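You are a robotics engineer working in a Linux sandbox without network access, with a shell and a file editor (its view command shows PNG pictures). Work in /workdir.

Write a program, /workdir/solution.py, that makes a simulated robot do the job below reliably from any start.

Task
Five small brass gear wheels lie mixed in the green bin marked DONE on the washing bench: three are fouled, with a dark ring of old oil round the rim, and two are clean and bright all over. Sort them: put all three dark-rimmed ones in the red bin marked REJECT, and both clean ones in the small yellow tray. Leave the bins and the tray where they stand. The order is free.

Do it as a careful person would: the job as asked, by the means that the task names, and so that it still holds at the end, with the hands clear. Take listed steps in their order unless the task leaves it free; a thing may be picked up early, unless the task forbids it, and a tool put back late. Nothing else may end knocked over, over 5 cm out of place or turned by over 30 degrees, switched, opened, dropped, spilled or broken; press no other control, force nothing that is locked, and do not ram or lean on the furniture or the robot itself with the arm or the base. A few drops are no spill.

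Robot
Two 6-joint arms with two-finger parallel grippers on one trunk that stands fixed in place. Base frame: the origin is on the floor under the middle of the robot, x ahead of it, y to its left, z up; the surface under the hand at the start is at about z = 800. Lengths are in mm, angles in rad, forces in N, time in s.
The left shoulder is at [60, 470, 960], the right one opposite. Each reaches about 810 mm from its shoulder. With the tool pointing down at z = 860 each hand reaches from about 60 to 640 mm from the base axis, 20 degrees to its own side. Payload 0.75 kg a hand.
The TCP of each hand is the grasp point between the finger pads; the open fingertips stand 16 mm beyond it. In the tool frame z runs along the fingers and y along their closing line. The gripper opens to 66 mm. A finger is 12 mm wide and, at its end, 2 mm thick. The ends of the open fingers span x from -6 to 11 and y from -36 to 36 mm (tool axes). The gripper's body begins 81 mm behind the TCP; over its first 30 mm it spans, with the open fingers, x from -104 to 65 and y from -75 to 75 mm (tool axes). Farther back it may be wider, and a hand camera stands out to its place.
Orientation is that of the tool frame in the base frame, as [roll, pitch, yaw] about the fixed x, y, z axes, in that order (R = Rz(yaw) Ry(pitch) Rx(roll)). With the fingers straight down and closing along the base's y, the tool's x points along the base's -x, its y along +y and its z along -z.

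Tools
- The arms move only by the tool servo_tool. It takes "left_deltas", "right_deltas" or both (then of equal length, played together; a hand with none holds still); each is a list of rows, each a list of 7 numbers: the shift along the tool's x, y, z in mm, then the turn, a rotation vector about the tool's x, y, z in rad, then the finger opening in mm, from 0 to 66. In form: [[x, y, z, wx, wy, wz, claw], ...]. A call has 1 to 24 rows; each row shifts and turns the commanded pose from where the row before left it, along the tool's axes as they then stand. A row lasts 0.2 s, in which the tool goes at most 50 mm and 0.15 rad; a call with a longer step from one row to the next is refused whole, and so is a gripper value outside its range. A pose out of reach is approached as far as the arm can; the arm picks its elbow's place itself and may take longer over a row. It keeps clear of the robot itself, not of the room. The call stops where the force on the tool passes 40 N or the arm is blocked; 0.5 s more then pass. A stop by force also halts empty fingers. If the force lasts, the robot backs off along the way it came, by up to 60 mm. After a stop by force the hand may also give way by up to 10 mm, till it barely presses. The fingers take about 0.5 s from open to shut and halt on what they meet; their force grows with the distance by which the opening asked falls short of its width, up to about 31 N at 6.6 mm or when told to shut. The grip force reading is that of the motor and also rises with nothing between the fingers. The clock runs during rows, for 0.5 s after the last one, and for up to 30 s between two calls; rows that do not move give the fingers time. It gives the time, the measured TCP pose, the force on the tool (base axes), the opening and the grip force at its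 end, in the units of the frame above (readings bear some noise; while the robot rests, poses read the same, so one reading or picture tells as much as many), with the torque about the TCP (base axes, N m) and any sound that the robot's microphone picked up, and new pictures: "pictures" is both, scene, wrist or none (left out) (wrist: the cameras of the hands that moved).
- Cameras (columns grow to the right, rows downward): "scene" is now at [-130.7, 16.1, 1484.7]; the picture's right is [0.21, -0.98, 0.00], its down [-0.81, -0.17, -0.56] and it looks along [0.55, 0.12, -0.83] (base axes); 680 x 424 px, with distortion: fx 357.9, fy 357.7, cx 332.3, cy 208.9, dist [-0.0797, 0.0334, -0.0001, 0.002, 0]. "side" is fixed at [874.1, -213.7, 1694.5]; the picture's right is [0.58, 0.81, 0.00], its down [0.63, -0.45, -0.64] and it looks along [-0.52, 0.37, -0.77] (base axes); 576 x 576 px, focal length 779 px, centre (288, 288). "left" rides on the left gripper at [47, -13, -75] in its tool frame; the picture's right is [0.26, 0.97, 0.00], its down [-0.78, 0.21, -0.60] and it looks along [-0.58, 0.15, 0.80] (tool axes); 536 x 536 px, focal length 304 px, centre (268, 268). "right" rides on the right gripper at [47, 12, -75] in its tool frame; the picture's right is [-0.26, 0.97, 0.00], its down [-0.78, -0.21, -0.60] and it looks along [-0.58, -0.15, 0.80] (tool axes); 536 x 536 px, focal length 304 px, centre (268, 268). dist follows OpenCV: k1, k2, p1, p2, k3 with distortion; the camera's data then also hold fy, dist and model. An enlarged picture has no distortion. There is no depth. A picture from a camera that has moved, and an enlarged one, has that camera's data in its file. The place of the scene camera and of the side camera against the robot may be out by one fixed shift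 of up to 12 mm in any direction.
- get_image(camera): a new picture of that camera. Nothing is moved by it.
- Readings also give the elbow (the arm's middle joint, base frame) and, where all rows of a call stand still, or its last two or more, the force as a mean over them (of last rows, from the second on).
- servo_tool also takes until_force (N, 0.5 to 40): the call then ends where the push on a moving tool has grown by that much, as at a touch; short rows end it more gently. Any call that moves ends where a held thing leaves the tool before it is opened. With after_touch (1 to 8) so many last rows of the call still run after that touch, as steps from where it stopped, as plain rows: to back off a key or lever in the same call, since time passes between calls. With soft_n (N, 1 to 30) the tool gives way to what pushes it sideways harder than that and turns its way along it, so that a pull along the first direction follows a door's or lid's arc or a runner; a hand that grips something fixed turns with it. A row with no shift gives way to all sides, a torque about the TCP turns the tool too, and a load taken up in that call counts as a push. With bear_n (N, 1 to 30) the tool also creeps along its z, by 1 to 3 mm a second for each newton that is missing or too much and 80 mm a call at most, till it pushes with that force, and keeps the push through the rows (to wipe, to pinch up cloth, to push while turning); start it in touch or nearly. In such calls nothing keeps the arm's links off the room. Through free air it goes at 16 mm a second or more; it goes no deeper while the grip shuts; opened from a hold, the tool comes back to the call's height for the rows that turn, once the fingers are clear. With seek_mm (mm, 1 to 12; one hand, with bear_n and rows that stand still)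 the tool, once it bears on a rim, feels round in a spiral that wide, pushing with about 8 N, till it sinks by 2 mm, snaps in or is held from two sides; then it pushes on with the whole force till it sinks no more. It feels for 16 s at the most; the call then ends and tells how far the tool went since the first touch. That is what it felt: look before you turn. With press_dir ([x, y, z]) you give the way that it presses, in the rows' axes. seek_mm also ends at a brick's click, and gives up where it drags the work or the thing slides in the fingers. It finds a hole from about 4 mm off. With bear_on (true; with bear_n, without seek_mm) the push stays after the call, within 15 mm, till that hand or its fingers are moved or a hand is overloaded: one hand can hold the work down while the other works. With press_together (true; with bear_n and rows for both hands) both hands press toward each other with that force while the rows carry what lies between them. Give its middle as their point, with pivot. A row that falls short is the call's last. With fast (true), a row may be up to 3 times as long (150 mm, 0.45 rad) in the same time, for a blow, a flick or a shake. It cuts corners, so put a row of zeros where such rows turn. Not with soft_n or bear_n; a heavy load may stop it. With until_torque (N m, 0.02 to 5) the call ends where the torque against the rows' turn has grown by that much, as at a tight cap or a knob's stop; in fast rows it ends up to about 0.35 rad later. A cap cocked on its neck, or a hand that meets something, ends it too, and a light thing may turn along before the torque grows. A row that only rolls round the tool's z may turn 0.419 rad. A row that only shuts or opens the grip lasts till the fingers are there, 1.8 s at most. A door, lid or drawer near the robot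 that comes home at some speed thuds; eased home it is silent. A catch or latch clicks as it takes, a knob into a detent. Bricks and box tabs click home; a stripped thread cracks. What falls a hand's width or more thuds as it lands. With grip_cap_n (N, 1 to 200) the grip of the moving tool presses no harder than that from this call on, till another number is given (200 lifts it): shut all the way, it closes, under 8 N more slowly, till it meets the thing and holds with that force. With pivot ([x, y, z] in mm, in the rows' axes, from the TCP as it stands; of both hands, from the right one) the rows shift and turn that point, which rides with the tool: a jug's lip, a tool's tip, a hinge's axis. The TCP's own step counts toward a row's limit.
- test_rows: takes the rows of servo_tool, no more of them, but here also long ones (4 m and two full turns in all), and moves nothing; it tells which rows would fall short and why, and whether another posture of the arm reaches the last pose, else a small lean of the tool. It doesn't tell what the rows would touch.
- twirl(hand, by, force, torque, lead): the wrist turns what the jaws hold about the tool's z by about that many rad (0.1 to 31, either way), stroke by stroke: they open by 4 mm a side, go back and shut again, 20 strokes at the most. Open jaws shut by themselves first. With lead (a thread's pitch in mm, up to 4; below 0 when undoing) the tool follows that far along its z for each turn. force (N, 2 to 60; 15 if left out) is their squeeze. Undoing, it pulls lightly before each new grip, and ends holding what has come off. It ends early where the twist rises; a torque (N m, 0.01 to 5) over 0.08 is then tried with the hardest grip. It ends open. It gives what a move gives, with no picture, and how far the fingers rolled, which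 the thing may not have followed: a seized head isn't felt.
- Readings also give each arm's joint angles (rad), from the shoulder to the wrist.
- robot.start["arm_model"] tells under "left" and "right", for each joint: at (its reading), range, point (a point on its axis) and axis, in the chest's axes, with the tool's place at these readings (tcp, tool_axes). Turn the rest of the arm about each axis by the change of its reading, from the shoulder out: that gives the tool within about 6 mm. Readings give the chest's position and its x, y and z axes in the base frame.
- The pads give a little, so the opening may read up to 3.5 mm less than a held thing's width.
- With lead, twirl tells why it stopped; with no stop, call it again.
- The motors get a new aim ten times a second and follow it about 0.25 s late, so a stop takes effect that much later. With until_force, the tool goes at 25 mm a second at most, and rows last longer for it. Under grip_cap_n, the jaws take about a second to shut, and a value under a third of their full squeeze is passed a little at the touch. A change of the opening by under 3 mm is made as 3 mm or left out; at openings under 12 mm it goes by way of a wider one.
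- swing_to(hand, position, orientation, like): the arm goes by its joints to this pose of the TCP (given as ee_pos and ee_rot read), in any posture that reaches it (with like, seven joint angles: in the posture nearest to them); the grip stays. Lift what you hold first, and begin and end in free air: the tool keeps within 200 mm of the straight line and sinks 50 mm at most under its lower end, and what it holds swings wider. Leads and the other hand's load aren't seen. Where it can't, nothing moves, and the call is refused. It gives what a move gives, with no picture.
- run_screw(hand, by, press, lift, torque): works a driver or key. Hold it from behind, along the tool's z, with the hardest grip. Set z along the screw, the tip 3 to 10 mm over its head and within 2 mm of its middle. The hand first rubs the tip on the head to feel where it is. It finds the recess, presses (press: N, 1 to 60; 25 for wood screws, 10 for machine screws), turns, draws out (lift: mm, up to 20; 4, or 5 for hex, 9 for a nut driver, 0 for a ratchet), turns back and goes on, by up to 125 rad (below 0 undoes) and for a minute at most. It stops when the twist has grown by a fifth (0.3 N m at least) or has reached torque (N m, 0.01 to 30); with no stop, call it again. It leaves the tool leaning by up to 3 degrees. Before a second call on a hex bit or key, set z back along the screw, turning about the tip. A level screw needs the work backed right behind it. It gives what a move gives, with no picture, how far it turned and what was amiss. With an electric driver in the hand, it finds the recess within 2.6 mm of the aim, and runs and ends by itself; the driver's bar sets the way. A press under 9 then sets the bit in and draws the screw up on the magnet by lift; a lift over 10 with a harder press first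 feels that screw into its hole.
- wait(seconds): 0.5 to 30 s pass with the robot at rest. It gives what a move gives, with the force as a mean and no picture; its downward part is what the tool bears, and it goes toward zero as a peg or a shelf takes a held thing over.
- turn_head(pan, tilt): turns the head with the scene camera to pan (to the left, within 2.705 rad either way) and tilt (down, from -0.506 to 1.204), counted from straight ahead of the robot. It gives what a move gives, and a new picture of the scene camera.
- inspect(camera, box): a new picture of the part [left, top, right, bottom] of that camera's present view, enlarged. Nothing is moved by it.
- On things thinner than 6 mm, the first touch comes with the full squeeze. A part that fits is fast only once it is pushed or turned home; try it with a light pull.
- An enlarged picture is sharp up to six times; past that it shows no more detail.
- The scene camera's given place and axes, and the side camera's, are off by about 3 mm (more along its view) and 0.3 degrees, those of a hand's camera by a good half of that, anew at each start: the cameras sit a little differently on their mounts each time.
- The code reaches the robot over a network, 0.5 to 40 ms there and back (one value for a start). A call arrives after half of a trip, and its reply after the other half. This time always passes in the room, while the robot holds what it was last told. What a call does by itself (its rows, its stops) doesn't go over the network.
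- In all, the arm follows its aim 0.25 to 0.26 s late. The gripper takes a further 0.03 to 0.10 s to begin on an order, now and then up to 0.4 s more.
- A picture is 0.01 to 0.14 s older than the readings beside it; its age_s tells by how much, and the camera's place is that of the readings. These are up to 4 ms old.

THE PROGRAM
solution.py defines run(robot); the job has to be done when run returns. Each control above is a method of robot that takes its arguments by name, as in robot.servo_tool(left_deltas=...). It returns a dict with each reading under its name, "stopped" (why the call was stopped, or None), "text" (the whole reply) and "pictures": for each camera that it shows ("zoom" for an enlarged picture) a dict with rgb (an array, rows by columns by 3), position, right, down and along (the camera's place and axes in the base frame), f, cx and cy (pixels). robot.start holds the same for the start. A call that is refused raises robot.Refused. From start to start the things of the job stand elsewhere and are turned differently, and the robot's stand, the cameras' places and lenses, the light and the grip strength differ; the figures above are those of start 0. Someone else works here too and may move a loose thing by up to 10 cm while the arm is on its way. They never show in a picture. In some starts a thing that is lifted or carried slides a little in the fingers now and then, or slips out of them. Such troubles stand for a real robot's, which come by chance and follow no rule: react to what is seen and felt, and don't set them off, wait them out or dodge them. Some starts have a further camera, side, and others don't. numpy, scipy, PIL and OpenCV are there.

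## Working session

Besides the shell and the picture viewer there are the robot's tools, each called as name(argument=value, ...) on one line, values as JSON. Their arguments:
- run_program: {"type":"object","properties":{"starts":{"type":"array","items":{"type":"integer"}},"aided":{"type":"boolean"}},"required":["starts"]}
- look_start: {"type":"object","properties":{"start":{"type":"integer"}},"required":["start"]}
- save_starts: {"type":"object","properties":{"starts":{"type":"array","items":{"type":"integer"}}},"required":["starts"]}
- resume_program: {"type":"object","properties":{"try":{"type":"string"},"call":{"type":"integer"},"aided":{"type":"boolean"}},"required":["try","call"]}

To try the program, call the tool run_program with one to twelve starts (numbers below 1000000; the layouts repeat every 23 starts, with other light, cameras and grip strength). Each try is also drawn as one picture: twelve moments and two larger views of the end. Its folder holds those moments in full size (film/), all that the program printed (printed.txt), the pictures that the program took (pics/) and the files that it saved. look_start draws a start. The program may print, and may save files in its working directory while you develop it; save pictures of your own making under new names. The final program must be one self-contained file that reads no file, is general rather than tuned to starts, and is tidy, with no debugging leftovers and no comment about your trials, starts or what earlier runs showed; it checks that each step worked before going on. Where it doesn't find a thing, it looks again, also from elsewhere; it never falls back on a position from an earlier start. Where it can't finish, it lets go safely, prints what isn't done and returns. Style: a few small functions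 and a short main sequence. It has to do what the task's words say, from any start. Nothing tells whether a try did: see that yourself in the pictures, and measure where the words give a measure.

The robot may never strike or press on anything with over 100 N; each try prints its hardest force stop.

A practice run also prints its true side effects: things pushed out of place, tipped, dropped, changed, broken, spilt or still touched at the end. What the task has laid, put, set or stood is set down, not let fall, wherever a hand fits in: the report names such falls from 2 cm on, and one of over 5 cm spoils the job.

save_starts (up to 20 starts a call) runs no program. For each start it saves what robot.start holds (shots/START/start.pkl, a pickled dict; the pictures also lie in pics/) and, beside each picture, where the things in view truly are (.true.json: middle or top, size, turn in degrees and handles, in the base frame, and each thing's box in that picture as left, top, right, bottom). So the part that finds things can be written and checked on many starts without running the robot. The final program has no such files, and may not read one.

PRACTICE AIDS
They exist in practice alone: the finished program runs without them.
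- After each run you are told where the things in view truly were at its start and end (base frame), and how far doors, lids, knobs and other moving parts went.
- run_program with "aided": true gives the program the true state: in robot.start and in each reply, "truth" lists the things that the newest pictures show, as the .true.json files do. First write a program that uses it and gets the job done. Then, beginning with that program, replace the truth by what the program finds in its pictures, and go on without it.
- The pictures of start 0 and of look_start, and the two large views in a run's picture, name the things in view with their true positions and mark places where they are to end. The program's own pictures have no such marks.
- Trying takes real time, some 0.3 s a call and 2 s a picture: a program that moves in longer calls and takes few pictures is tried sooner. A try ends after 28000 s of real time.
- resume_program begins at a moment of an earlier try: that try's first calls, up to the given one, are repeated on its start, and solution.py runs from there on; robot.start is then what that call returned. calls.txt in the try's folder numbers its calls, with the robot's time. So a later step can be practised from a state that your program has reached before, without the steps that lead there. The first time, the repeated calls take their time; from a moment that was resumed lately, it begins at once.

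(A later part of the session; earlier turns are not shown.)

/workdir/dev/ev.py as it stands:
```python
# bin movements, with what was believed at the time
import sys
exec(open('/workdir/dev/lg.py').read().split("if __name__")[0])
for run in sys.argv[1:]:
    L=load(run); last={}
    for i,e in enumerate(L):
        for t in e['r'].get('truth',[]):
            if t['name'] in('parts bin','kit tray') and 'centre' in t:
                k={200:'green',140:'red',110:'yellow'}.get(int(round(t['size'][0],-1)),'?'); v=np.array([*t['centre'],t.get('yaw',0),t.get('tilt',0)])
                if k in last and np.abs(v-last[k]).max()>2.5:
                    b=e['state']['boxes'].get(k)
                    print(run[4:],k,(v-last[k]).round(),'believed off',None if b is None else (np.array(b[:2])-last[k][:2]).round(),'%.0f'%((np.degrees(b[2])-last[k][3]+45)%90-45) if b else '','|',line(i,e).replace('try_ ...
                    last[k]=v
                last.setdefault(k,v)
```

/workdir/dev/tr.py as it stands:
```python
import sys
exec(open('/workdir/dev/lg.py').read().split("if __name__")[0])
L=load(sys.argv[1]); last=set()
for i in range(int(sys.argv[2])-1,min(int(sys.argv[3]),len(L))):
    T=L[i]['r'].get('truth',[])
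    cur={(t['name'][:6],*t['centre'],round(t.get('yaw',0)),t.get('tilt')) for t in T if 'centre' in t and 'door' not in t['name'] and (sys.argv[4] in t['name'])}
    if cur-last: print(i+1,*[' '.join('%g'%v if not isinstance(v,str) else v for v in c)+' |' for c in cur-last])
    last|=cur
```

run_program(starts=[43,46,50,55,58,44,48,57], aided=true)

```text
start 43: the program ran to its end; ended at 524 s after 326 calls; force stops 0; side effects: none; picture: runs/012_start43/film.png
truly, at the start (base frame, mm): oily pinion middle [455.0, 62.0, 812.0], turned 90.0 degrees; inspection reject bin top [470.0, 293.0, 804.0], turned 72.0 degrees; oily pinion middle [405.0, 92.0, 812.0], turned 90.0 degrees; oily pinion middle [505.0, 32.0, 812.0], turned 90.0 degrees; brass pinion middle [405.0, 32.0, 812.0], turned 90.0 degrees; first kit tray top [420.0, -158.0, 803.0], turned -180.0 degrees; brass pinion middle [505.0, 92.0, 812.0], turned 90.0 degrees; kit tray middle [420.0, -158.0, 820.0], turned 179.0 degrees; parts bin middle [455.0, 62.0, 845.0], turned -90.0 degrees; parts bin middle [470.0, 293.0, 835.0], turned 72.0 degrees; wash button middle [692.0, 195.0, 962.0], slid to -0.0 (shut 0.0, open 4.0); ultrasonic cleaner power switch middle [686.0, 80.0, 957.0], turned to 0.0 degrees (shut 0.0, open 90.0); drying cabinet door middle [628.0, -311.0, 1000.0], turned to 0.0 degrees (shut 0.0, open 110.0); wash time dial middle [686.0, 140.0, 882.0], turned to 0.0 degrees (shut 0.0, open 60.0)
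truly, at the end (base frame, mm): oily pinion middle [469.0, 309.0, 812.0], turned 115.0 degrees; inspection reject bin top [470.0, 293.0, 804.0], turned 72.0 degrees; oily pinion middle [424.0, 305.0, 812.0], turned -44.0 degrees; oily pinion middle [455.0, 263.0, 812.0], turned 73.0 degrees; brass pinion middle [417.0, -138.0, 811.0], turned 79.0 degrees; first kit tray top [420.0, -159.0, 803.0], turned 180.0 degrees; brass pinion middle [410.0, -181.0, 811.0], turned 138.0 degrees; drying heat dial middle [637.0, -555.0, 1025.0], turned to 0.0 degrees (shut 0.0, open 120.0); drying cabinet power switch middle [636.0, -665.0, 1025.0], turned to 0.0 degrees (shut 0.0, open 90.0); sponge middle [430.0, -880.0, 816.0]
truly, parts that move: wash button slides from 0 (shut) to 4 (open) mm: -0 at the start, -0 to -0 on the way, -0 at the end; ultrasonic cleaner power switch turns from 0 (shut) to 90 (open) degrees: 0 at the start, 0 to 0 on the way, 0 at the end; drying cabinet door turns from 0 (shut) to 110 (open) degrees: 0 at the start, 0 to 0 on the way, 0 at the end; wash time dial turns from 0 (shut) to 60 (open) degrees: 0 at the start, 0 to 0 on the way, 0 at the end; drying heat dial turns from 0 (shut) to 120 (open) degrees: 0 at the start, 0 to 0 on the way, 0 at the end; drying cabinet power switch turns from 0 (shut) to 90 (open) degrees: 0 at the start, 0 to 0 on the way, 0 at the end; washing bench first drawer slides from 0 (shut) to 331 (open) mm: 0 at the start, 0 to 0 on the way, 0 at the end; cleaner lid turns from 0 (shut) to 100 (open) degrees: -0 at the start, -0 to -0 on the way, -0 at the end
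6 left fouled [457.  77.] -> red 
   STOP call 16 stopped in row 8 (left hand): the held thing left the tool; the commanded pose is now the measured one
Trouble: the gear slipped out of the left hand.
22 left fouled [502.  32.] -> red 
   STOP call 32 stopped in row 7 (left hand): the held thing left the tool; the commanded pose is now the measured one
Trouble: the gear slipped out of the left hand.
38 left fouled [404.  93.] -> red 
   DROP at [416. 141. 947.] 50
Trouble: the gear slipped out of the left hand.
57 left fouled [434.  71.] -> red 
   STOP call 67 stopped in row 8 (left hand): the held thing left the tool; the commanded pose is now the measured one
Trouble: the gear slipped out of the left hand.
73 left fouled [424.  75.] -> red 
97 left fouled [493.  49.] -> red 
119 left fouled [421. 140.] -> red 
143 right clean [408.  37.] -> yellow 
166 left clean [508.  94.] -> green [391.  36.]
   STOP call 178 stopped in row 3 (left hand): the held thing left the tool; the commanded pose is now the measured one
Trouble: the left hand missed the gear.
185 left clean [530. 119.] -> green [378.  36.]
Trouble: the left hand missed the gear.
204 left clean [532. 127.] -> green [378.  36.]
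Trouble: the left hand missed the gear.
223 left clean [533. 136.] -> green [390.  24.]
Trouble: the left hand has no room to get there.
230 left clean [533. 135.] -> green [389.  24.]
Trouble: the left hand has no room to get there.
237 left clean [533. 136.] -> green [389.  24.]
Trouble: the clean gear isn't where it was.
244 left clean [533. 136.] -> green [389.  24.]
Trouble: the left hand has no room to get there.
251 left clean [533. 136.] -> green [389.  24.]
Trouble: the clean gear has moved.
271 left clean [558. 177.] -> green [390.  60.]
294 right clean [388.  60.] -> yellow 
Done: 3 of 3 fouled gears are in the red box.
Done: 2 of 2 clean gears are in the yellow box.

start 46: the program ran to its end; ended at 395 s after 271 calls; force stops 0; side effects: riveted bin was pushed out of place; picture: runs/012_start46/film.png
truly, at the start (base frame, mm): oily pinion middle [455.0, 131.0, 812.0], turned 90.0 degrees; inspection reject bin top [452.0, 396.0, 804.0], turned 132.0 degrees; oily pinion middle [405.0, 161.0, 812.0], turned 90.0 degrees; oily pinion middle [505.0, 101.0, 812.0], turned 90.0 degrees; brass pinion middle [405.0, 101.0, 812.0], turned 90.0 degrees; first kit tray top [411.0, -170.0, 803.0], turned -11.0 degrees; brass pinion middle [505.0, 161.0, 812.0], turned 90.0 degrees; kit tray middle [411.0, -170.0, 820.0], turned -13.0 degrees; parts bin middle [455.0, 131.0, 845.0], turned -90.0 degrees; parts bin middle [452.0, 396.0, 835.0], turned 132.0 degrees; wash button middle [692.0, 195.0, 962.0], slid to -0.0 (shut 0.0, open 4.0); drying cabinet door middle [628.0, -311.0, 1000.0], turned to 0.0 degrees (shut 0.0, open 110.0); ultrasonic cleaner power switch middle [686.0, 80.0, 957.0], turned to 0.0 degrees (shut 0.0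, open 90.0)
truly, at the end (base frame, mm): oily pinion middle [471.0, 442.0, 812.0], turned -46.0 degrees; inspection reject bin top [452.0, 396.0, 804.0], turned 132.0 degrees; oily pinion middle [442.0, 393.0, 812.0], turned -68.0 degrees; oily pinion middle [431.0, 342.0, 812.0], turned 3.0 degrees; brass pinion middle [556.0, 100.0, 828.0], turned -36.0 degrees; first kit tray top [411.0, -170.0, 803.0], turned -11.0 degrees; brass pinion middle [408.0, -185.0, 811.0], turned 30.0 degrees; parts bin middle [452.0, 396.0, 835.0], turned 132.0 degrees; drying heat dial middle [636.0, -555.0, 1025.0], turned to 0.0 degrees (shut 0.0, open 120.0); drying cabinet power switch middle [636.0, -665.0, 1025.0], turned to 0.0 degrees (shut 0.0, open 90.0); sponge middle [430.0, -880.0, 816.0]
truly, parts that move: wash button slides from 0 (shut) to 4 (open) mm: -0 at the start, -0 to -0 on the way, -0 at the end; drying cabinet door turns from 0 (shut) to 110 (open) degrees: 0 at the start, 0 to 0 on the way, 0 at the end; ultrasonic cleaner power switch turns from 0 (shut) to 90 (open) degrees: 0 at the start, 0 to 0 on the way, 0 at the end; drying heat dial turns from 0 (shut) to 120 (open) degrees: 0 at the start, 0 to 0 on the way, 0 at the end; drying cabinet power switch turns from 0 (shut) to 90 (open) degrees: 0 at the start, 0 to 0 on the way, 0 at the end; wash time dial turns from 0 (shut) to 60 (open) degrees: 0 at the start, 0 to 6.6 on the way, 6.6 at the end; washing bench first drawer slides from 0 (shut) to 331 (open) mm: 0 at the start, 0 to 0 on the way, 0 at the end; cleaner lid turns from 0 (shut) to 100 (open) degrees: -0 at the start, -0 to -0 on the way, -0 at the end
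6 left fouled [464. 130.] -> red 
   STOP call 18 stopped in row 9 (left hand): the held thing left the tool; the commanded pose is now the measured one
Trouble: the gear slipped out of the left hand.
24 left fouled [505.  94.] -> red 
   DROP at [462. 312. 961.] 37
Trouble: the gear slipped out of the left hand.
49 left fouled [405. 154.] -> red 
   DROP at [413. 211. 953.] 61
Trouble: the gear slipped out of the left hand.
68 left fouled [429. 125.] -> red 
   DROP at [433. 213. 948.] 80
Trouble: the gear slipped out of the left hand.
87 left fouled [410. 198.] -> red 
111 left fouled [473. 175.] -> red 
134 right clean [398.  94.] -> yellow 
   STOP call 144 stopped in row 9 (right hand): the held thing left the tool; the commanded pose is now the measured one
Trouble: the gear slipped out of the right hand.
150 left clean [509. 152.] -> green [380. -48.]
174 right clean [366. -49.] -> yellow 
206 left clean [361.  50.] -> green [379. -48.]
Trouble: the gear slipped out of the left hand.
   STOP call 229 stopped in row 5 (left hand): the held thing left the tool; the commanded pose is now the measured one
Done: 3 of 3 fouled gears are in the red box.
Not done: 1 of 2 clean gears are in the yellow box.

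start 50: the program ran to its end; ended at 416 s after 313 calls; force stops 0; side effects: none; picture: runs/012_start50/film.png
truly, at the start (base frame, mm): oily pinion middle [455.0, -163.0, 812.0], turned 90.0 degrees; inspection reject bin top [406.0, 41.0, 804.0], turned 92.0 degrees; oily pinion middle [405.0, -133.0, 812.0], turned 90.0 degrees; oily pinion middle [505.0, -193.0, 812.0], turned 90.0 degrees; brass pinion middle [405.0, -193.0, 812.0], turned 90.0 degrees; first kit tray top [436.0, -356.0, 803.0], turned 101.0 degrees; brass pinion middle [505.0, -133.0, 812.0], turned 90.0 degrees; parts bin middle [406.0, 41.0, 835.0], turned 92.0 degrees; parts bin middle [455.0, -163.0, 845.0], turned -90.0 degrees; drying cabinet door middle [628.0, -261.0, 1000.0], turned to 0.0 degrees (shut 0.0, open 110.0); kit tray middle [436.0, -356.0, 820.0], turned 100.0 degrees; drying heat dial middle [636.0, -505.0, 1025.0], turned to 0.0 degrees (shut 0.0, open 120.0); ultrasonic cleaner power switch middle [686.0, 130.0, 957.0], turned to 0.0 degrees (shut 0.0, open 90.0)
truly, at the end (base frame, mm): oily pinion middle [383.0, 36.0, 812.0], turned 36.0 degrees; inspection reject bin top [402.0, 38.0, 804.0], turned 92.0 degrees; oily pinion middle [436.0, 60.0, 812.0], turned 27.0 degrees; oily pinion middle [334.0, 38.0, 812.0], turned 148.0 degrees; brass pinion middle [446.0, -388.0, 811.0], turned -74.0 degrees; first kit tray top [436.0, -357.0, 803.0], turned 101.0 degrees; brass pinion middle [441.0, -276.0, 818.0], turned 165.0 degrees; sponge middle [430.0, -830.0, 816.0]; kit tray middle [436.0, -357.0, 820.0], turned 99.0 degrees; drying cabinet power switch middle [636.0, -615.0, 1025.0], turned to 0.0 degrees (shut 0.0, open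 90.0); drying heat dial middle [636.0, -505.0, 1025.0], turned to 0.0 degrees (shut 0.0, open 120.0)
truly, parts that move: drying cabinet door turns from 0 (shut) to 110 (open) degrees: 0 at the start, 0 to 0 on the way, 0 at the end; drying heat dial turns from 0 (shut) to 120 (open) degrees: 0 at the start, 0 to 0 on the way, 0 at the end; ultrasonic cleaner power switch turns from 0 (shut) to 90 (open) degrees: 0 at the start, 0 to 0 on the way, 0 at the end; drying cabinet power switch turns from 0 (shut) to 90 (open) degrees: 0 at the start, 0 to 0 on the way, 0 at the end; washing bench first drawer slides from 0 (shut) to 331 (open) mm: 0 at the start, 0 to 0 on the way, 0 at the end; wash time dial turns from 0 (shut) to 60 (open) degrees: 0 at the start, 0 to 0 on the way, 0 at the end; wash button slides from 0 (shut) to 4 (open) mm: -0 at the start, -0 to -0 on the way, -0 at the end; cleaner lid turns from 0 (shut) to 100 (open) degrees: -0 at the start, -0 to -0 on the way, -0 at the end
6 right clean [ 401. -189.] -> yellow 
   DROP at [ 413. -242.  948.] 17
Trouble: the gear slipped out of the right hand.
60 right clean [ 419. -216.] -> yellow 
   DROP at [ 432. -332.  949.] 86
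Trouble: the gear slipped out of the right hand.
93 right clean [ 503. -129.] -> yellow 
   DROP at [ 461. -251.  957.] 106
Trouble: the gear slipped out of the right hand.
149 right fouled [ 450. -150.] -> red 
   DROP at [427. -69. 958.] 159
Trouble: the gear slipped out of the right hand.
202 right fouled [ 498. -184.] -> red 
226 right fouled [ 435. -133.] -> red 
250 right fouled [ 398. -123.] -> red 
Done: 3 of 3 fouled gears are in the red box.
Not done: 1 of 2 clean gears are in the yellow box.

start 55: the program ran to its end; ended at 438 s after 316 calls; force stops 0; side effects: none; picture: runs/012_start55/film.png
truly, at the start (base frame, mm): oily pinion middle [405.0, 160.0, 812.0], turned 90.0 degrees; inspection reject bin top [374.0, 448.0, 804.0], turned 154.0 degrees; oily pinion middle [355.0, 190.0, 812.0], turned 90.0 degrees; oily pinion middle [455.0, 130.0, 812.0], turned 90.0 degrees; brass pinion middle [355.0, 130.0, 812.0], turned 90.0 degrees; first kit tray top [420.0, -47.0, 803.0], turned -179.0 degrees; brass pinion middle [455.0, 190.0, 812.0], turned 90.0 degrees; kit tray middle [420.0, -47.0, 820.0], turned 179.0 degrees; parts bin middle [374.0, 448.0, 835.0], turned 154.0 degrees; parts bin middle [405.0, 160.0, 845.0], turned -90.0 degrees; wash button middle [642.0, 245.0, 962.0], slid to -0.0 (shut 0.0, open 4.0); drying cabinet door middle [578.0, -261.0, 1000.0], turned to 0.0 degrees (shut 0.0, open 110.0); ultrasonic cleaner power switch middle [636.0, 130.0, 957.0], turned to 0.0 degrees (shut 0.0, open 90.0); cleaner lid middle [688.0, 440.0, 953.0], turned to -0.0 degrees (shut 0.0, open 100.0); wash time dial middle [636.0, 190.0, 882.0], turned to 0.0 degrees (shut 0.0, open 60.0)
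truly, at the end (base frame, mm): oily pinion middle [345.0, 410.0, 812.0], turned 4.0 degrees; inspection reject bin top [373.0, 449.0, 804.0], turned 154.0 degrees; oily pinion middle [370.0, 452.0, 822.0], turned 179.0 degrees; oily pinion middle [393.0, 501.0, 812.0], turned 36.0 degrees; brass pinion middle [424.0, -58.0, 811.0], turned 74.0 degrees; first kit tray top [420.0, -43.0, 803.0], turned -177.0 degrees; brass pinion middle [416.0, -15.0, 811.0], turned 67.0 degrees; parts bin middle [373.0, 449.0, 835.0], turned 154.0 degrees; drying cabinet power switch middle [586.0, -615.0, 1025.0], turned to 0.0 degrees (shut 0.0, open 90.0); sponge middle [380.0, -830.0, 816.0]; drying heat dial middle [586.0, -505.0, 1025.0], turned to 0.0 degrees (shut 0.0, open 120.0); washing bench second drawer middle [448.0, -670.0, 676.0], slid to 0.0 (shut 0.0, open 331.0)
truly, parts that move: wash button slides from 0 (shut) to 4 (open) mm: -0 at the start, -0 to -0 on the way, -0 at the end; drying cabinet door turns from 0 (shut) to 110 (open) degrees: 0 at the start, 0 to 0 on the way, 0 at the end; ultrasonic cleaner power switch turns from 0 (shut) to 90 (open) degrees: 0 at the start, 0 to 0 on the way, 0 at the end; cleaner lid turns from 0 (shut) to 100 (open) degrees: -0 at the start, -0 to -0 on the way, -0 at the end; wash time dial turns from 0 (shut) to 60 (open) degrees: 0 at the start, 0 to 0 on the way, 0 at the end; washing bench second drawer slides from 0 (shut) to 331 (open) mm: 0 at the start, 0 to 0 on the way, 0 at the end; drying cabinet power switch turns from 0 (shut) to 90 (open) degrees: 0 at the start, 0 to 0 on the way, 0 at the end; drying heat dial turns from 0 (shut) to 120 (open) degrees: 0 at the start, 0 to 0 on the way, 0 at the end
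6 left fouled [408. 158.] -> red 
   DROP at [398. 256. 948.] 20
Trouble: the gear slipped out of the left hand.
27 left fouled [362. 201.] -> red 
   DROP at [361. 211. 948.] 40
Trouble: the gear slipped out of the left hand.
47 left fouled [462. 141.] -> red 
   STOP call 59 stopped in row 5 (left hand): the held thing left the tool; the commanded pose is now the measured one
Trouble: the gear slipped out of the left hand.
65 left fouled [360. 212.] -> red 
   DROP at [369. 259. 952.] 86
Trouble: the gear slipped out of the left hand.
128 left fouled [314. 204.] -> red 
150 left clean [359. 144.] -> yellow 
173 left fouled [432. 234.] -> red 
195 left fouled [393. 251.] -> red 
Trouble: the left hand missed the gear.
212 left fouled [388. 250.] -> red 
Trouble: the left hand missed the gear.
248 left clean [457. 202.] -> yellow 
Trouble: the left hand missed the gear.
265 left fouled [360. 245.] -> red 
289 left clean [470. 146.] -> yellow 
Done: 3 of 3 fouled gears are in the red box.
Done: 2 of 2 clean gears are in the yellow box.

start 58: the program ran to its end; ended at 618 s after 430 calls; force stops 2, the hardest at 54 N; side effects: none; picture: runs/012_start58/film.png
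truly, at the start (base frame, mm): oily pinion middle [455.0, 154.0, 812.0], turned 90.0 degrees; inspection reject bin top [411.0, 397.0, 804.0], turned 113.0 degrees; oily pinion middle [405.0, 184.0, 812.0], turned 90.0 degrees; oily pinion middle [505.0, 124.0, 812.0], turned 90.0 degrees; brass pinion middle [405.0, 124.0, 812.0], turned 90.0 degrees; first kit tray top [364.0, -48.0, 803.0], turned 67.0 degrees; brass pinion middle [505.0, 184.0, 812.0], turned 90.0 degrees; kit tray middle [364.0, -48.0, 820.0], turned 65.0 degrees; parts bin middle [455.0, 154.0, 845.0], turned -90.0 degrees; parts bin middle [411.0, 397.0, 835.0], turned 113.0 degrees; wash button middle [692.0, 195.0, 962.0], slid to -0.0 (shut 0.0, open 4.0); ultrasonic cleaner power switch middle [686.0, 80.0, 957.0], turned to 0.0 degrees (shut 0.0, open 90.0); washing bench first drawer middle [498.0, 120.0, 676.0], slid to 0.0 (shut 0.0, open 331.0)
truly, at the end (base frame, mm): oily pinion middle [391.0, 407.0, 822.0], turned -14.0 degrees; inspection reject bin top [404.0, 407.0, 804.0], turned 107.0 degrees; oily pinion middle [348.0, 388.0, 812.0], turned -18.0 degrees; oily pinion middle [446.0, 394.0, 812.0], turned 80.0 degrees; brass pinion middle [362.0, 42.0, 817.0], turned -165.0 degrees; first kit tray top [353.0, -73.0, 803.0], turned 82.0 degrees; brass pinion middle [366.0, -96.0, 811.0], turned -29.0 degrees; parts bin middle [404.0, 407.0, 835.0], turned 107.0 degrees; sponge middle [430.0, -880.0, 816.0]; drying cabinet power switch middle [636.0, -665.0, 1025.0], turned to 0.0 degrees (shut 0.0, open 90.0); drying heat dial middle [636.0, -555.0, 1025.0], turned to 0.0 degrees (shut 0.0, open 120.0)
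truly, parts that move: wash button slides from 0 (shut) to 4 (open) mm: -0 at the start, -0 to -0 on the way, -0 at the end; ultrasonic cleaner power switch turns from 0 (shut) to 90 (open) degrees: 0 at the start, 0 to 0 on the way, 0 at the end; washing bench first drawer slides from 0 (shut) to 331 (open) mm: 0 at the start, 0 to 0 on the way, 0 at the end; drying heat dial turns from 0 (shut) to 120 (open) degrees: 0 at the start, 0 to 0 on the way, 0 at the end; drying cabinet power switch turns from 0 (shut) to 90 (open) degrees: 0 at the start, 0 to 0 on the way, 0 at the end; wash time dial turns from 0 (shut) to 60 (open) degrees: 0 at the start, 0 to 0 on the way, 0 at the end; cleaner lid turns from 0 (shut) to 100 (open) degrees: -0 at the start, -0 to -0 on the way, -0 at the end; drying cabinet door turns from 0 (shut) to 110 (open) degrees: 0 at the start, 0 to 0 on the way, 0 at the end
6 left fouled [453. 154.] -> red 
   DROP at [439. 234. 950.] 20
Trouble: the gear slipped out of the left hand.
62 left fouled [407. 178.] -> red 
   DROP at [409. 261. 951.] 76
Trouble: the gear slipped out of the left hand.
102 left fouled [439. 202.] -> red 
   DROP at [433. 225. 949.] 114
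Trouble: the gear slipped out of the left hand.
156 left fouled [508. 118.] -> red 
   STOP call 167 stopped in row 7 (left hand): the held thing left the tool; the commanded pose is now the measured one
Trouble: the gear slipped out of the left hand.
173 left fouled [496. 130.] -> red 
Trouble: the fouled gear has moved.
189 left fouled [436. 221.] -> red 
227 left clean [406. 116.] -> yellow 
   STOP call 238 stopped in row 7 (left hand): the held thing left the tool; the commanded pose is now the measured one
Trouble: the gear slipped out of the left hand.
244 left clean [399. 122.] -> yellow 
   STOP call 254 stopped in row 7 (left hand): the held thing left the tool; the commanded pose is now the measured one
Trouble: the gear slipped out of the left hand.
294 left clean [506. 178.] -> yellow 
318 left fouled [446. 140.] -> red 
341 right clean [360.  34.] -> yellow 
Trouble: the clean gear isn't where it was.
351 left fouled [415. 279.] -> red 
   STOP call 359 stopped in row 1 (left hand): the force on the tool passed its limit at 47 N (the readings are from after the stop); the commanded pose is now the mea
Trouble: the left hand was stopped.
365 left fouled [412. 279.] -> red 
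   STOP call 369 stopped in row 7 (left hand): the force on the tool passed its limit at 54 N (the readings are from after the stop); the commanded pose is now the mea
Trouble: the left hand was stopped.
375 left fouled [416. 283.] -> red 
   STOP call 395 stopped in row 7 (left hand): the held thing left the tool; the commanded pose is now the measured one
Trouble: the gear slipped out of the left hand.
401 left fouled [408. 295.] -> red 
Done: 3 of 3 fouled gears are in the red box.
Done: 2 of 2 clean gears are in the yellow box.

start 44: the program ran to its end; ended at 505 s after 310 calls; force stops 0; side effects: none; picture: runs/012_start44/film.png
truly, at the start (base frame, mm): oily pinion middle [405.0, -88.0, 812.0], turned 90.0 degrees; inspection reject bin top [373.0, 165.0, 804.0], turned -85.0 degrees; oily pinion middle [355.0, -58.0, 812.0], turned 90.0 degrees; oily pinion middle [455.0, -118.0, 812.0], turned 90.0 degrees; brass pinion middle [355.0, -118.0, 812.0], turned 90.0 degrees; first kit tray top [446.0, -269.0, 803.0], turned -103.0 degrees; brass pinion middle [455.0, -58.0, 812.0], turned 90.0 degrees; parts bin middle [373.0, 165.0, 835.0], turned -85.0 degrees; parts bin middle [405.0, -88.0, 845.0], turned -90.0 degrees; drying cabinet door middle [578.0, -261.0, 1000.0], turned to 0.0 degrees (shut 0.0, open 110.0); kit tray middle [446.0, -269.0, 820.0], turned -105.0 degrees; ultrasonic cleaner power switch middle [636.0, 130.0, 957.0], turned to 0.0 degrees (shut 0.0, open 90.0); wash time dial middle [636.0, 190.0, 882.0], turned to 0.0 degrees (shut 0.0, open 60.0); wash button middle [642.0, 245.0, 962.0], slid to -0.0 (shut 0.0, open 4.0); drying heat dial middle [586.0, -505.0, 1025.0], turned to 0.0 degrees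 (shut 0.0, open 120.0); washing bench first drawer middle [448.0, 170.0, 676.0], slid to 0.0 (shut 0.0, open 331.0)
truly, at the end (base frame, mm): oily pinion middle [368.0, 162.0, 812.0], turned -23.0 degrees; inspection reject bin top [373.0, 165.0, 804.0], turned -85.0 degrees; oily pinion middle [326.0, 166.0, 812.0], turned -178.0 degrees; oily pinion middle [414.0, 166.0, 812.0], turned 135.0 degrees; brass pinion middle [439.0, -280.0, 811.0], turned 110.0 degrees; first kit tray top [444.0, -270.0, 803.0], turned -102.0 degrees; brass pinion middle [455.0, -242.0, 811.0], turned 68.0 degrees; drying cabinet power switch middle [586.0, -615.0, 1025.0], turned to 0.0 degrees (shut 0.0, open 90.0); sponge middle [380.0, -830.0, 816.0]; drying heat dial middle [586.0, -505.0, 1025.0], turned to 0.0 degrees (shut 0.0, open 120.0); washing bench second drawer middle [448.0, -670.0, 676.0], slid to 0.0 (shut 0.0, open 331.0)
truly, parts that move: drying cabinet door turns from 0 (shut) to 110 (open) degrees: 0 at the start, 0 to 0 on the way, 0 at the end; ultrasonic cleaner power switch turns from 0 (shut) to 90 (open) degrees: 0 at the start, 0 to 0 on the way, 0 at the end; wash time dial turns from 0 (shut) to 60 (open) degrees: 0 at the start, 0 to 0 on the way, 0 at the end; wash button slides from 0 (shut) to 4 (open) mm: -0 at the start, -0 to -0 on the way, -0 at the end; drying heat dial turns from 0 (shut) to 120 (open) degrees: 0 at the start, 0 to 0 on the way, 0 at the end; washing bench first drawer slides from 0 (shut) to 331 (open) mm: 0 at the start, 0 to 0 on the way, 0 at the end; drying cabinet power switch turns from 0 (shut) to 90 (open) degrees: 0 at the start, 0 to 0 on the way, 0 at the end; washing bench second drawer slides from 0 (shut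) to 331 (open) mm: 0 at the start, 0 to 0 on the way, 0 at the end
6 right clean [455. -67.] -> yellow 
   DROP at [ 444. -170.  959.] 20
Trouble: the gear slipped out of the right hand.
27 right clean [ 351. -111.] -> yellow 
   DROP at [ 374. -152.  944.] 39
Trouble: the gear slipped out of the right hand.
46 right clean [ 373. -153.] -> yellow 
   DROP at [ 377. -163.  947.] 61
Trouble: the gear slipped out of the right hand.
68 left fouled [351. -50.] -> red 
   DROP at [358.   5. 941.] 81
Trouble: the gear slipped out of the left hand.
88 right clean [369. -98.] -> yellow 
110 left fouled [401. -84.] -> red 
   STOP call 123 stopped in row 7 (left hand): the held thing left the tool; the commanded pose is now the measured one
Trouble: the gear slipped out of the left hand.
129 left fouled [353. -15.] -> red 
Trouble: the fouled gear has moved.
141 right fouled [396. -66.] -> green [321. -60.]
162 left fouled [308. -59.] -> red 
187 left fouled [444. -98.] -> red 
209 right fouled [422. -20.] -> green [332. -36.]
233 left fouled [325. -32.] -> red 
256 right clean [ 455. -165.] -> yellow 
Trouble: the right hand missed the gear.
275 right clean [ 447. -168.] -> yellow 
Done: 3 of 3 fouled gears are in the red box.
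Done: 2 of 2 clean gears are in the yellow box.

start 48: the program ran to its end; ended at 537 s after 371 calls; force stops 0; side effects: none; picture: runs/012_start48/film.png
truly, at the start (base frame, mm): oily pinion middle [505.0, 138.0, 812.0], turned 90.0 degrees; inspection reject bin top [453.0, 355.0, 804.0], turned -111.0 degrees; oily pinion middle [455.0, 168.0, 812.0], turned 90.0 degrees; oily pinion middle [555.0, 108.0, 812.0], turned 90.0 degrees; brass pinion middle [455.0, 108.0, 812.0], turned 90.0 degrees; first kit tray top [581.0, -70.0, 803.0], turned -113.0 degrees; brass pinion middle [555.0, 168.0, 812.0], turned 90.0 degrees; parts bin middle [453.0, 355.0, 835.0], turned -111.0 degrees; parts bin middle [505.0, 138.0, 845.0], turned -90.0 degrees; kit tray middle [581.0, -70.0, 820.0], turned -114.0 degrees; wash button middle [742.0, 195.0, 962.0], slid to -0.0 (shut 0.0, open 4.0); ultrasonic cleaner power switch middle [736.0, 80.0, 957.0], turned to 0.0 degrees (shut 0.0, open 90.0); wash time dial middle [736.0, 140.0, 882.0], turned to 0.0 degrees (shut 0.0, open 60.0); washing bench first drawer middle [548.0, 120.0, 676.0], slid to 0.0 (shut 0.0, open 331.0)
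truly, at the end (base frame, mm): oily pinion middle [496.0, 330.0, 812.0], turned -35.0 degrees; inspection reject bin top [453.0, 355.0, 804.0], turned -111.0 degrees; oily pinion middle [444.0, 363.0, 812.0], turned 106.0 degrees; oily pinion middle [409.0, 362.0, 822.0], turned 67.0 degrees; brass pinion middle [573.0, -57.0, 811.0], turned -95.0 degrees; first kit tray top [580.0, -73.0, 803.0], turned -115.0 degrees; brass pinion middle [570.0, -97.0, 811.0], turned 52.0 degrees; parts bin middle [453.0, 355.0, 835.0], turned -111.0 degrees; sponge middle [480.0, -880.0, 816.0]
truly, parts that move: wash button slides from 0 (shut) to 4 (open) mm: -0 at the start, -0 to -0 on the way, -0 at the end; ultrasonic cleaner power switch turns from 0 (shut) to 90 (open) degrees: 0 at the start, 0 to 0 on the way, 0 at the end; wash time dial turns from 0 (shut) to 60 (open) degrees: 0 at the start, 0 to 0 on the way, 0 at the end; washing bench first drawer slides from 0 (shut) to 331 (open) mm: 0 at the start, 0 to 0 on the way, 0 at the end; cleaner lid turns from 0 (shut) to 100 (open) degrees: -0 at the start, -0 to -0 on the way, -0 at the end; drying cabinet door turns from 0 (shut) to 110 (open) degrees: 0 at the start, 0 to 0 on the way, 0 at the end; drying heat dial turns from 0 (shut) to 120 (open) degrees: 0 at the start, 0 to 0 on the way, 0 at the end; drying cabinet power switch turns from 0 (shut) to 90 (open) degrees: 0 at the start, 0 to 0 on the way, 0 at the end
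6 left fouled [498. 142.] -> red 
Trouble: the fouled gear has moved.
17 left fouled [457. 159.] -> red 
   DROP at [456. 216. 944.] 30
Trouble: the gear slipped out of the left hand.
37 left fouled [557. 102.] -> red 
   STOP call 45 stopped in row 6 (left hand): the held thing left the tool; the commanded pose is now the measured one
Trouble: the gear slipped out of the left hand.
51 left fouled [546. 109.] -> red 
   DROP at [501. 221. 962.] 64
Trouble: the gear slipped out of the left hand.
106 left fouled [458. 205.] -> red 
   DROP at [455. 219. 947.] 124
Trouble: the gear slipped out of the left hand.
166 left fouled [459. 211.] -> red 
191 left fouled [506. 188.] -> red 
212 left clean [453. 106.] -> green [416. -48.]
234 right clean [407. -51.] -> yellow 
255 left clean [554. 157.] -> green [415. -48.]
278 right clean [409. -55.] -> yellow 
342 left fouled [499. 222.] -> red 
Done: 3 of 3 fouled gears are in the red box.
Done: 2 of 2 clean gears are in the yellow box.

start 57: the program ran to its end; ended at 826 s after 519 calls; force stops 1, the hardest at 40 N; side effects: riveted bin was pushed out of place; picture: runs/012_start57/film.png
truly, at the start (base frame, mm): oily pinion middle [405.0, 91.0, 812.0], turned 90.0 degrees; inspection reject bin top [434.0, 398.0, 804.0], turned -7.0 degrees; oily pinion middle [355.0, 121.0, 812.0], turned 90.0 degrees; oily pinion middle [455.0, 61.0, 812.0], turned 90.0 degrees; brass pinion middle [355.0, 61.0, 812.0], turned 90.0 degrees; first kit tray top [466.0, -147.0, 803.0], turned -162.0 degrees; brass pinion middle [455.0, 121.0, 812.0], turned 90.0 degrees; parts bin middle [434.0, 398.0, 835.0], turned -7.0 degrees; parts bin middle [405.0, 91.0, 845.0], turned -90.0 degrees; wash button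 middle [642.0, 195.0, 962.0], slid to -0.0 (shut 0.0, open 4.0); kit tray middle [466.0, -147.0, 820.0], turned -163.0 degrees; ultrasonic cleaner power switch middle [636.0, 80.0, 957.0], turned to 0.0 degrees (shut 0.0, open 90.0); wash time dial middle [636.0, 140.0, 882.0], turned to 0.0 degrees (shut 0.0, open 60.0); cleaner lid middle [688.0, 390.0, 953.0], turned to -0.0 degrees (shut 0.0, open 100.0); drying cabinet door middle [578.0, -311.0, 1000.0], turned to 0.0 degrees (shut 0.0, open 110.0); washing bench first drawer middle [448.0, 120.0, 676.0], slid to 0.0 (shut 0.0, open 331.0)
truly, at the end (base frame, mm): oily pinion middle [427.0, 468.0, 812.0], turned -180.0 degrees; inspection reject bin top [433.0, 398.0, 804.0], turned -7.0 degrees; oily pinion middle [430.0, 422.0, 812.0], turned -97.0 degrees; oily pinion middle [425.0, 352.0, 812.0], turned -89.0 degrees; brass pinion middle [455.0, -153.0, 811.0], turned 19.0 degrees; first kit tray top [466.0, -147.0, 803.0], turned -161.0 degrees; brass pinion middle [489.0, -144.0, 811.0], turned 39.0 degrees; parts bin middle [433.0, 398.0, 835.0], turned -7.0 degrees; drying heat dial middle [586.0, -555.0, 1025.0], turned to 0.0 degrees (shut 0.0, open 120.0); drying cabinet power switch middle [586.0, -665.0, 1025.0], turned to 0.0 degrees (shut 0.0, open 90.0); sponge middle [380.0, -880.0, 816.0]; side panel middle [455.0, 890.0, 815.0], turned -90.0 degrees
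truly, parts that move: wash button slides from 0 (shut) to 4 (open) mm: -0 at the start, -0 to -0 on the way, -0 at the end; ultrasonic cleaner power switch turns from 0 (shut) to 90 (open) degrees: 0 at the start, 0 to 0 on the way, 0 at the end; wash time dial turns from 0 (shut) to 60 (open) degrees: 0 at the start, 0 to 0 on the way, 0 at the end; cleaner lid turns from 0 (shut) to 100 (open) degrees: -0 at the start, -0 to -0 on the way, -0 at the end; drying cabinet door turns from 0 (shut) to 110 (open) degrees: 0 at the start, 0 to 0 on the way, 0 at the end; washing bench first drawer slides from 0 (shut) to 331 (open) mm: 0 at the start, 0 to 0 on the way, 0 at the end; drying heat dial turns from 0 (shut) to 120 (open) degrees: 0 at the start, 0 to 0 on the way, 0 at the end; drying cabinet power switch turns from 0 (shut) to 90 (open) degrees: 0 at the start, 0 to 0 on the way, 0 at the end
6 left fouled [411.  95.] -> red 
   DROP at [425. 178. 945.] 18
Trouble: the gear slipped out of the left hand.
25 left fouled [366. 130.] -> red 
   STOP call 43 stopped in row 6 (left hand): the held thing left the tool; the commanded pose is now the measured one
Trouble: the gear slipped out of the left hand.
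49 left fouled [355. 139.] -> red 
   DROP at [372. 188. 948.] 61
Trouble: the gear slipped out of the left hand.
68 left fouled [464.  71.] -> red 
   DROP at [451. 185. 959.] 81
Trouble: the gear slipped out of the left hand.
88 right clean [361.  70.] -> yellow 
111 left fouled [370. 177.] -> red 
Trouble: the left hand missed the gear.
130 left fouled [366. 179.] -> red 
Trouble: the left hand missed the gear.
147 left fouled [367. 181.] -> red 
Trouble: the left hand missed the gear.
166 left fouled [356. 180.] -> red 
Trouble: the left hand missed the gear.
183 left fouled [458. 174.] -> red 
Trouble: the fouled gear isn't where it was.
190 left fouled [458. 174.] -> red 
Trouble: the left hand missed the gear.
209 left fouled [452. 174.] -> red 
Trouble: the left hand missed the gear.
242 left fouled [412. 173.] -> red 
Trouble: the left hand missed the gear.
276 left clean [465.  85.] -> green [350.  48.]
   STOP call 288 stopped in row 6 (left hand): the held thing left the tool; the commanded pose is now the measured one
Trouble: the gear slipped out of the left hand.
295 left clean [454.  95.] -> green [350.  60.]
316 right clean [360.  67.] -> yellow 
341 left fouled [412. 177.] -> red 
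Trouble: the fouled gear isn't where it was.
352 left fouled [402. 173.] -> red 
Trouble: the red box isn't where it was.
Trouble: the red box isn't where it was.
379 left fouled [348.  78.] -> red 
   STOP call 393 stopped in row 1 (left hand): the force on the tool passed its limit at 40 N (the readings are from after the stop); the commanded pose is now the mea
Trouble: the left hand was stopped.
399 left fouled [343.  73.] -> red 
Trouble: the fouled gear has moved.
416 left fouled [327.  74.] -> red 
455 left fouled [353. 108.] -> red 
490 left fouled [360. 151.] -> red 
Done: 3 of 3 fouled gears are in the red box.
Done: 2 of 2 clean gears are in the yellow box.
```

```bash
cd /workdir; python3 dev/ev.py 012_start46 012_start57 012_start58| cut -c1-190; python3 dev/lg.py 012_start46 196 232 | cut -c1-150; python3 dev/tr.py 012_start46 136 232 pinion | grep brass | cut -c1-200
```

```text
start46 green [ 0.  4.  0. -1.  0.] believed off [-4. -8.] -0 | 218 l pick_up/set_opening n3 aim[356.  57. 810.] [ 1.  1. -2.] s513 err[ 6. -3. -0.] F[  8. -12.   1.] 15 w38.5
start46 green [-1.  7. 81.  2. 26.] believed off [ -4. -12.] 1 | 219 l hover/travel/rise n9 aim[356.  57. 810.] [ 1.  1. -2.] s513 err[  0.  -1. 121.] F[  2.  -1. -12.] 12 w38.7
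start46 green [-55. -90.  60.   6. -20.] believed off [ -3. -19.] -1 | 220 l put_down/hover/travel n7 aim[356.  57. 958.] [ 1.  1. -2.] s551 err[ -41. -101.   -1.] F[-4. 15. -3.] 16 w38.5
start46 green [145. 130. -57. -23.  22.] believed off [238.  27.] 0 | 223 l put_down/hover/travel n7 aim[380. -48. 958.] [27. -1.  4.] s565 err[ 54. 171. -16.] F[-14.  -1. -10.] 17 w42.3
start46 green [ -3.  -2. -34.   3. -18.] believed off [  93. -103.] 23 | 226 l put_down/put_down n7 aim[458. 129. 958.] [  4.  -3. -36.] s536 err[-16. -16. -83.] F[-16.  -4.  16.] 23 w41.6
start46 green [ -6.  16.  -7. -13.   2.] believed off [  96. -101.] 20 | 228 l put_down/put_down/lower n3 aim[458. 129. 858.] [  4.  -3. -38.] s514 err[-4. -4.  7.] F[ -2. -20.  11.] 23 w6.8
start46 green [ -5.  20.   1. -10.   3.] believed off [ 102. -117.] 33 | 229 l park/travel/rise n7 aim[471. 149. 858.] [  4.  -3. -38.] s512 err[-16.  -3.  41.] F[-3.  0. -1.] 3 w6.8 STOP
start46 green [ 0.  1. -1. -3. -1.] believed off [ 107. -137.] 43 | 230 l park/travel/rise n4 aim[457. 143. 899.] [  1.  -2. -38.] s525 err[-4.  5. 42.] F[ 1. -2. -8.] 8 w6.7
start46 green [ 1.  3.  0. -2.  0.] believed off [43.  7.] -10 | 239 l take_stock/peek/travel n7 aim[ 230.  600. 1050.] [0. 0. 0.] s369 err[ 177. -202.  -57.] F[-11.   2.  -2.] 11 w65.9
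start57 green [-1. -4.  0. -1.  0.] believed off [ 4. 10.] -1 | 201 l pick_up/set_opening n3 aim[471. 184. 808.] [   6.   -3. -180.] s479 err[ 2. -0.  4.] F[-0.  2.  5.] 5 w7.3
start57 green [ 1. -3.  0. -1.  0.] believed off [8. 6.] -2 | 268 l pick_up/set_opening n3 aim[415. 185. 802.] [   3.   -3. -176.] s442 err[ 7. -4. 20.] F[-5.  4. 21.] 22 w10.8
start57 green [ -7.   5. 122.   1.   2.] believed off [7. 9.] -1 | 363 l hover/travel/rise n9 aim[395. 175. 803.] [ 0.  1. -2.] s452 err[ -4.   0. 132.] F[ -0.   1. -17.] 17 w38.1
start57 green [-43. 263.  10. 266.   7.] believed off [14.  4.] -2 | 364 l put_down/hover/travel n15 aim[395. 175. 958.] [ 0.  1. -2.] s496 err[ 43. 181. -13.] F[20. -7. -5.] 22 w38.1
start57 green [ 1. 34. -4.  1. -3.] believed off [  57. -259.] 2 | 367 l put_down/hover/travel n3 aim[436. 355. 958.] [ -1.  -1. -96.] s448 err[  4.  39. -13.] F[20. -5. -4.] 21 w38.1
start57 green [ -82. -290.   15.    0.    1.] believed off [  56. -293.] 1 | 370 l put_down/hover/travel n10 aim[442. 403. 958.] [  1.   3. -95.] s439 err[ -81. -301.   -3.] F[-14.  18. -12.
start57 green [  2.  -6. -95.   2.   0.] believed off [138.  -3.] 1 | 373 l put_down/put_down n7 aim[362.  96. 958.] [  0.  -0. -95.] s523 err[ -1.   1. -97.] F[ 3. -4. -1.] 5 w38.1
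start57 green [  2.  -7. -48.   0.  -7.] believed off [136.   3.] -1 | 375 l put_down/put_down/lower n5 aim[360.  96. 858.] [ -0.  -1. -94.] s490 err[  2.  -1. -46.] F[ 2. -1.  3.] 4 w38.1
start57 green [-4.  1.  0.  2.  0.] believed off [134.  10.] -1 | 377 l put_down/put_down/rise n9 aim[359.  95. 806.] [ -0.  -1. -94.] s481 err[ -0.   4. 138.] F[-0.  2. -8.] 8 w42.0
start57 green [-2.  7. 16.  0.  4.] believed off [138.   9.] -3 | 389 l pick_up n5 aim[306.  73. 791.] [  -7.   -9. -115.] s455 err[43. 11. 46.] F[  5.   1. -18.] 18 w55.3
start57 green [ 3. -3.  4. -2.  1.] believed off [140.   2.] -3 | 391 l pick_up/lower n3 aim[335.  71. 854.] [  -7.   -9. -115.] s482 err[17.  7. -9.] F[ 11.  14. -10.] 21 w54.2
start57 green [  3.  -5. -18.   0.  -4.] believed off [137.   5.] -1 | 392 l pick_up/lower n5 aim[320.  53. 854.] [  -7.   -9. -115.] s487 err[ 32.  13. -31.] F[28.  8.  6.] 30 w53.5
start57 green [-4.  2. -2.  2. -1.] believed off [134.  10.] -1 | 394 l park/travel/rise n8 aim[349.  62. 822.] [  -3.  -12. -110.] s477 err[  6.  29. 121.] F[ -2.   2. -10.] 10 w50.8
start57 green [   0.    0.    0. -360.    0.] believed off [ 7. 10.] 0 | 405 l pick_up/lower n3 aim[365.  74. 854.] [-2. -3. 90.] s506 err[-14.   5.  -7.] F[ 23. -20.  -3.] 30 w51.8
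start57 green [-2.  1.  5.  0.  3.] believed off [ 7. 10.] 0 | 409 l pick_up n4 aim[318.  69. 796.] [-2. -3. 90.] s474 err[32. 10. 44.] F[  2.   3. -10.] 10 w52.1
start57 green [ 7. -1. -5.  0. -3.] believed off [9. 9.] 0 | 411 l park/travel/rise n7 aim[339.  69. 854.] [-2. -3. 90.] s494 err[ 8. 11. 89.] F[ -1.   2. -10.] 10 w50.8
start58 yellow [-10. -25.   0.  15.   0.] believed off [  1. -10.] -0 | 254 l put_down/hover/travel n7 aim[395. 122. 958.] [ 10.  -8. -22.] s454 err[ -51. -149.    3.] F[-1. -1.  1.] 2 w5.2 
start58 red [-3.  4.  0. -3.  0.] believed off [-2. -4.] -1 | 385 l pick_up n4 aim[405. 278. 799.] [ -3. -21. -80.] s376 err[ 5.  7. 45.] F[ -3.  -1. -10.] 11 w50.6
start58 red [-1.  3.  0. -1.  0.] believed off [ 1. -8.] 2 | 392 l pick_up/lower n1 aim[404. 278. 801.] [ -3. -21. -80.] s375 err[ 6. -5.  9.] F[12. -6. 11.] 17 w50.2
start58 red [-3.  3.  0. -2.  0.] believed off [  2. -11.] 3 | 395 l hover/travel/rise n9 aim[402. 281. 800.] [ -3. -21. -80.] s372 err[  2.  31. 100.] F[ 2. -1.  0.] 2 w6.8 STOP
196 turn_head put_down/put_down/hover/scene_picture
197 get_image put_down/hover/look/look_at_box/picture
198 r put_down/put_down n7 aim[ 408. -193.  958.] [-1.  1. 77.] s490 err[  5.  -0. -89.] F[3. 1. 6.] 7 w34.4
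199 get_image put_down/put_down/look/look_at_box/picture
200 r put_down/put_down/lower n5 aim[ 409. -196.  858.] [-1. -3. 78.] s466 err[  1.   5. -40.] F[3. 2. 6.] 6 w34.4
201 r put_down/put_down/lower n1 aim[ 407. -195.  807.] [-1. -3. 78.] s455 err[1. 3. 7.] F[ 5.  5. 10.] 12 w34.6
202 r put_down/put_down/lower n1 aim[ 407. -199.  802.] [-1. -3. 78.] s453 err[ 1.  6. 11.] F[3. 5. 9.] 11 w34.6
203 r put_down/put_down/set_opening n3 aim[ 409. -201.  802.] [-1. -3. 78.] s453 err[-1.  9. 11.] F[3. 3. 0.] 5 w42.5
204 r put_down/put_down/rise n9 aim[ 409. -201.  802.] [-1. -3. 78.] s453 err[  1.   6. 143.] F[-2. -2. -9.] 10 w42.5
205 r put_down/put_down/set_opening n3 aim[ 409. -201.  958.] [-1. -3. 78.] s500 err[  1.   6. -13.] F[5. 4. 2.] 7 w66.1
206 get_image put_down/put_down/look/look_at_box/picture
207 r take_turn/park/travel n13 aim[ 409. -201.  958.] [-1. -3. 78.] s500 err[-181. -397.   85.] F[ -8.   7. -10.] 15 w66.1
208 l pick_up/hover/travel n18 aim[ 230.  600. 1050.] [0. 0. 0.] s369 err[ 180. -474.  -87.] F[-14.   8.  -3.] 17 w50.9
209 get_image pick_up/hover/look/look_at_gears/picture
210 l pick_up/hover/travel n17 aim[361.  50. 958.] [ -17.  -27. -111.] s510 err[  4. -13.   5.] F[-14.  20.  -7.] 25 w50.9
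211 l pick_up n7 aim[364.  37. 958.] [ 2.  1. -2.] s565 err[  4.  -4. -97.] F[ 1. -3.  6.] 7 w50.9
212 get_image pick_up/look/look_at_gears/picture
213 l pick_up/lower n3 aim[364.  37. 854.] [ 1.  1. -2.] s541 err[ -7.  19. -13.] F[ 12. -20.  -4.] 23 w51.1
214 l pick_up/lower n5 aim[356.  57. 854.] [ 1.  1. -2.] s520 err[  9.  -6. -40.] F[-2.  0.  5.] 5 w50.9
215 l pick_up/lower n1 aim[361.  54. 807.] [ 1.  1. -2.] s518 err[ 2. -1.  2.] F[  9. -14.   8.] 19 w50.9
216 l pick_up/lower n1 aim[357.  57. 806.] [ 1.  1. -2.] s514 err[ 6. -3.  3.] F[ 13. -18.   2.] 22 w50.6
217 get_image pick_up/picture
218 l pick_up/set_opening n3 aim[356.  57. 810.] [ 1.  1. -2.] s513 err[ 6. -3. -0.] F[  8. -12.   1.] 15 w38.5
219 l hover/travel/rise n9 aim[356.  57. 810.] [ 1.  1. -2.] s513 err[  0.  -1. 121.] F[  2.  -1. -12.] 12 w38.7
220 l put_down/hover/travel n7 aim[356.  57. 958.] [ 1.  1. -2.] s551 err[ -41. -101.   -1.] F[-4. 15. -3.] 16 w38.5
221 turn_head put_down/put_down/hover/scene_picture
222 get_image put_down/hover/look/look_at_gears/picture
223 l put_down/hover/travel n7 aim[380. -48. 958.] [27. -1.  4.] s565 err[ 54. 171. -16.] F[-14.  -1. -10.] 17 w42.3
224 turn_head put_down/put_down/hover/scene_picture
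225 get_image put_down/hover/look/look_at_gears/picture
226 l put_down/put_down n7 aim[458. 129. 958.] [  4.  -3. -36.] s536 err[-16. -16. -83.] F[-16.  -4.  16.] 23 w41.6
227 get_image put_down/put_down/look/look_at_gears/picture
228 l put_down/put_down/lower n3 aim[458. 129. 858.] [  4.  -3. -38.] s514 err[-4. -4.  7.] F[ -2. -20.  11.] 23 w6.8
229 l park/travel/rise n7 aim[471. 149. 858.] [  4.  -3. -38.] s512 err[-16.  -3.  41.] F[-3.  0. -1.] 3 w6.8 STOP
    stopped in row 5 (left hand): the held thing left the tool; the commanded pose is now the measured one
230 l park/travel/rise n4 aim[457. 143. 899.] [  1.  -2. -38.] s525 err[-4.  5. 42.] F[ 1. -2. -8.] 8 w6.7
231 l take_turn/park/travel n14 aim[457. 143. 958.] [  1.  -2. -38.] s543 err[-229.  458.   88.] F[ 0. -2. -8.] 8 w6.7
232 turn_head take_stock/survey/scene_picture
136 brass  405 101 812 90 0 | oily p 471 442 812 -46 0 | oily p 442 393 812 -68 180 | brass  511 158 812 90 0 | oily p 431 342 812 3 180 |
143 brass  408 102 812 90 0 |
144 brass  363 58 812 121 180 |
160 brass  363 57 812 121 180 | brass  512 158 812 89 0 |
161 brass  475 127 936 89 1 |
162 brass  313 -44 961 32 10 |
165 brass  368 -45 863 31 10 |
167 brass  369 -48 862 31 10 |
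168 brass  382 -51 811 31 10 |
169 brass  383 -51 810 30 6 |
170 brass  383 -50 810 30 6 |
171 brass  383 -50 808 30 0 |
172 brass  382 -42 808 25 0 |
184 brass  381 -41 808 25 0 |
185 brass  370 -57 938 26 2 |
186 brass  411 -148 943 32 8 |
187 brass  410 -149 943 32 8 |
189 brass  407 -184 949 30 7 |
190 brass  406 -185 948 30 7 |
192 brass  414 -157 961 30 5 |
193 brass  415 -156 962 30 5 |
195 brass  410 -189 948 29 5 |
196 brass  409 -189 948 29 5 |
198 brass  411 -187 868 29 7 |
200 brass  409 -185 816 29 7 |
201 brass  408 -186 813 29 6 |
202 brass  408 -186 812 29 5 |
203 brass  408 -185 811 30 0 |
213 brass  362 60 812 120 180 |
218 brass  362 58 812 119 180 |
219 brass  358 61 934 122 161 |
220 brass  316 -40 962 127 170 |
221 brass  316 -40 961 127 170 |
222 brass  316 -41 961 127 170 |
223 brass  435 131 944 81 159 |
224 brass  435 131 945 80 159 |
226 brass  438 124 880 64 174 |
228 brass  414 180 869 -16 168 |
229 brass  562 99 829 -32 165 |
230 brass  559 99 828 -34 166 |
231 brass  556 100 828 -36 166 |
```

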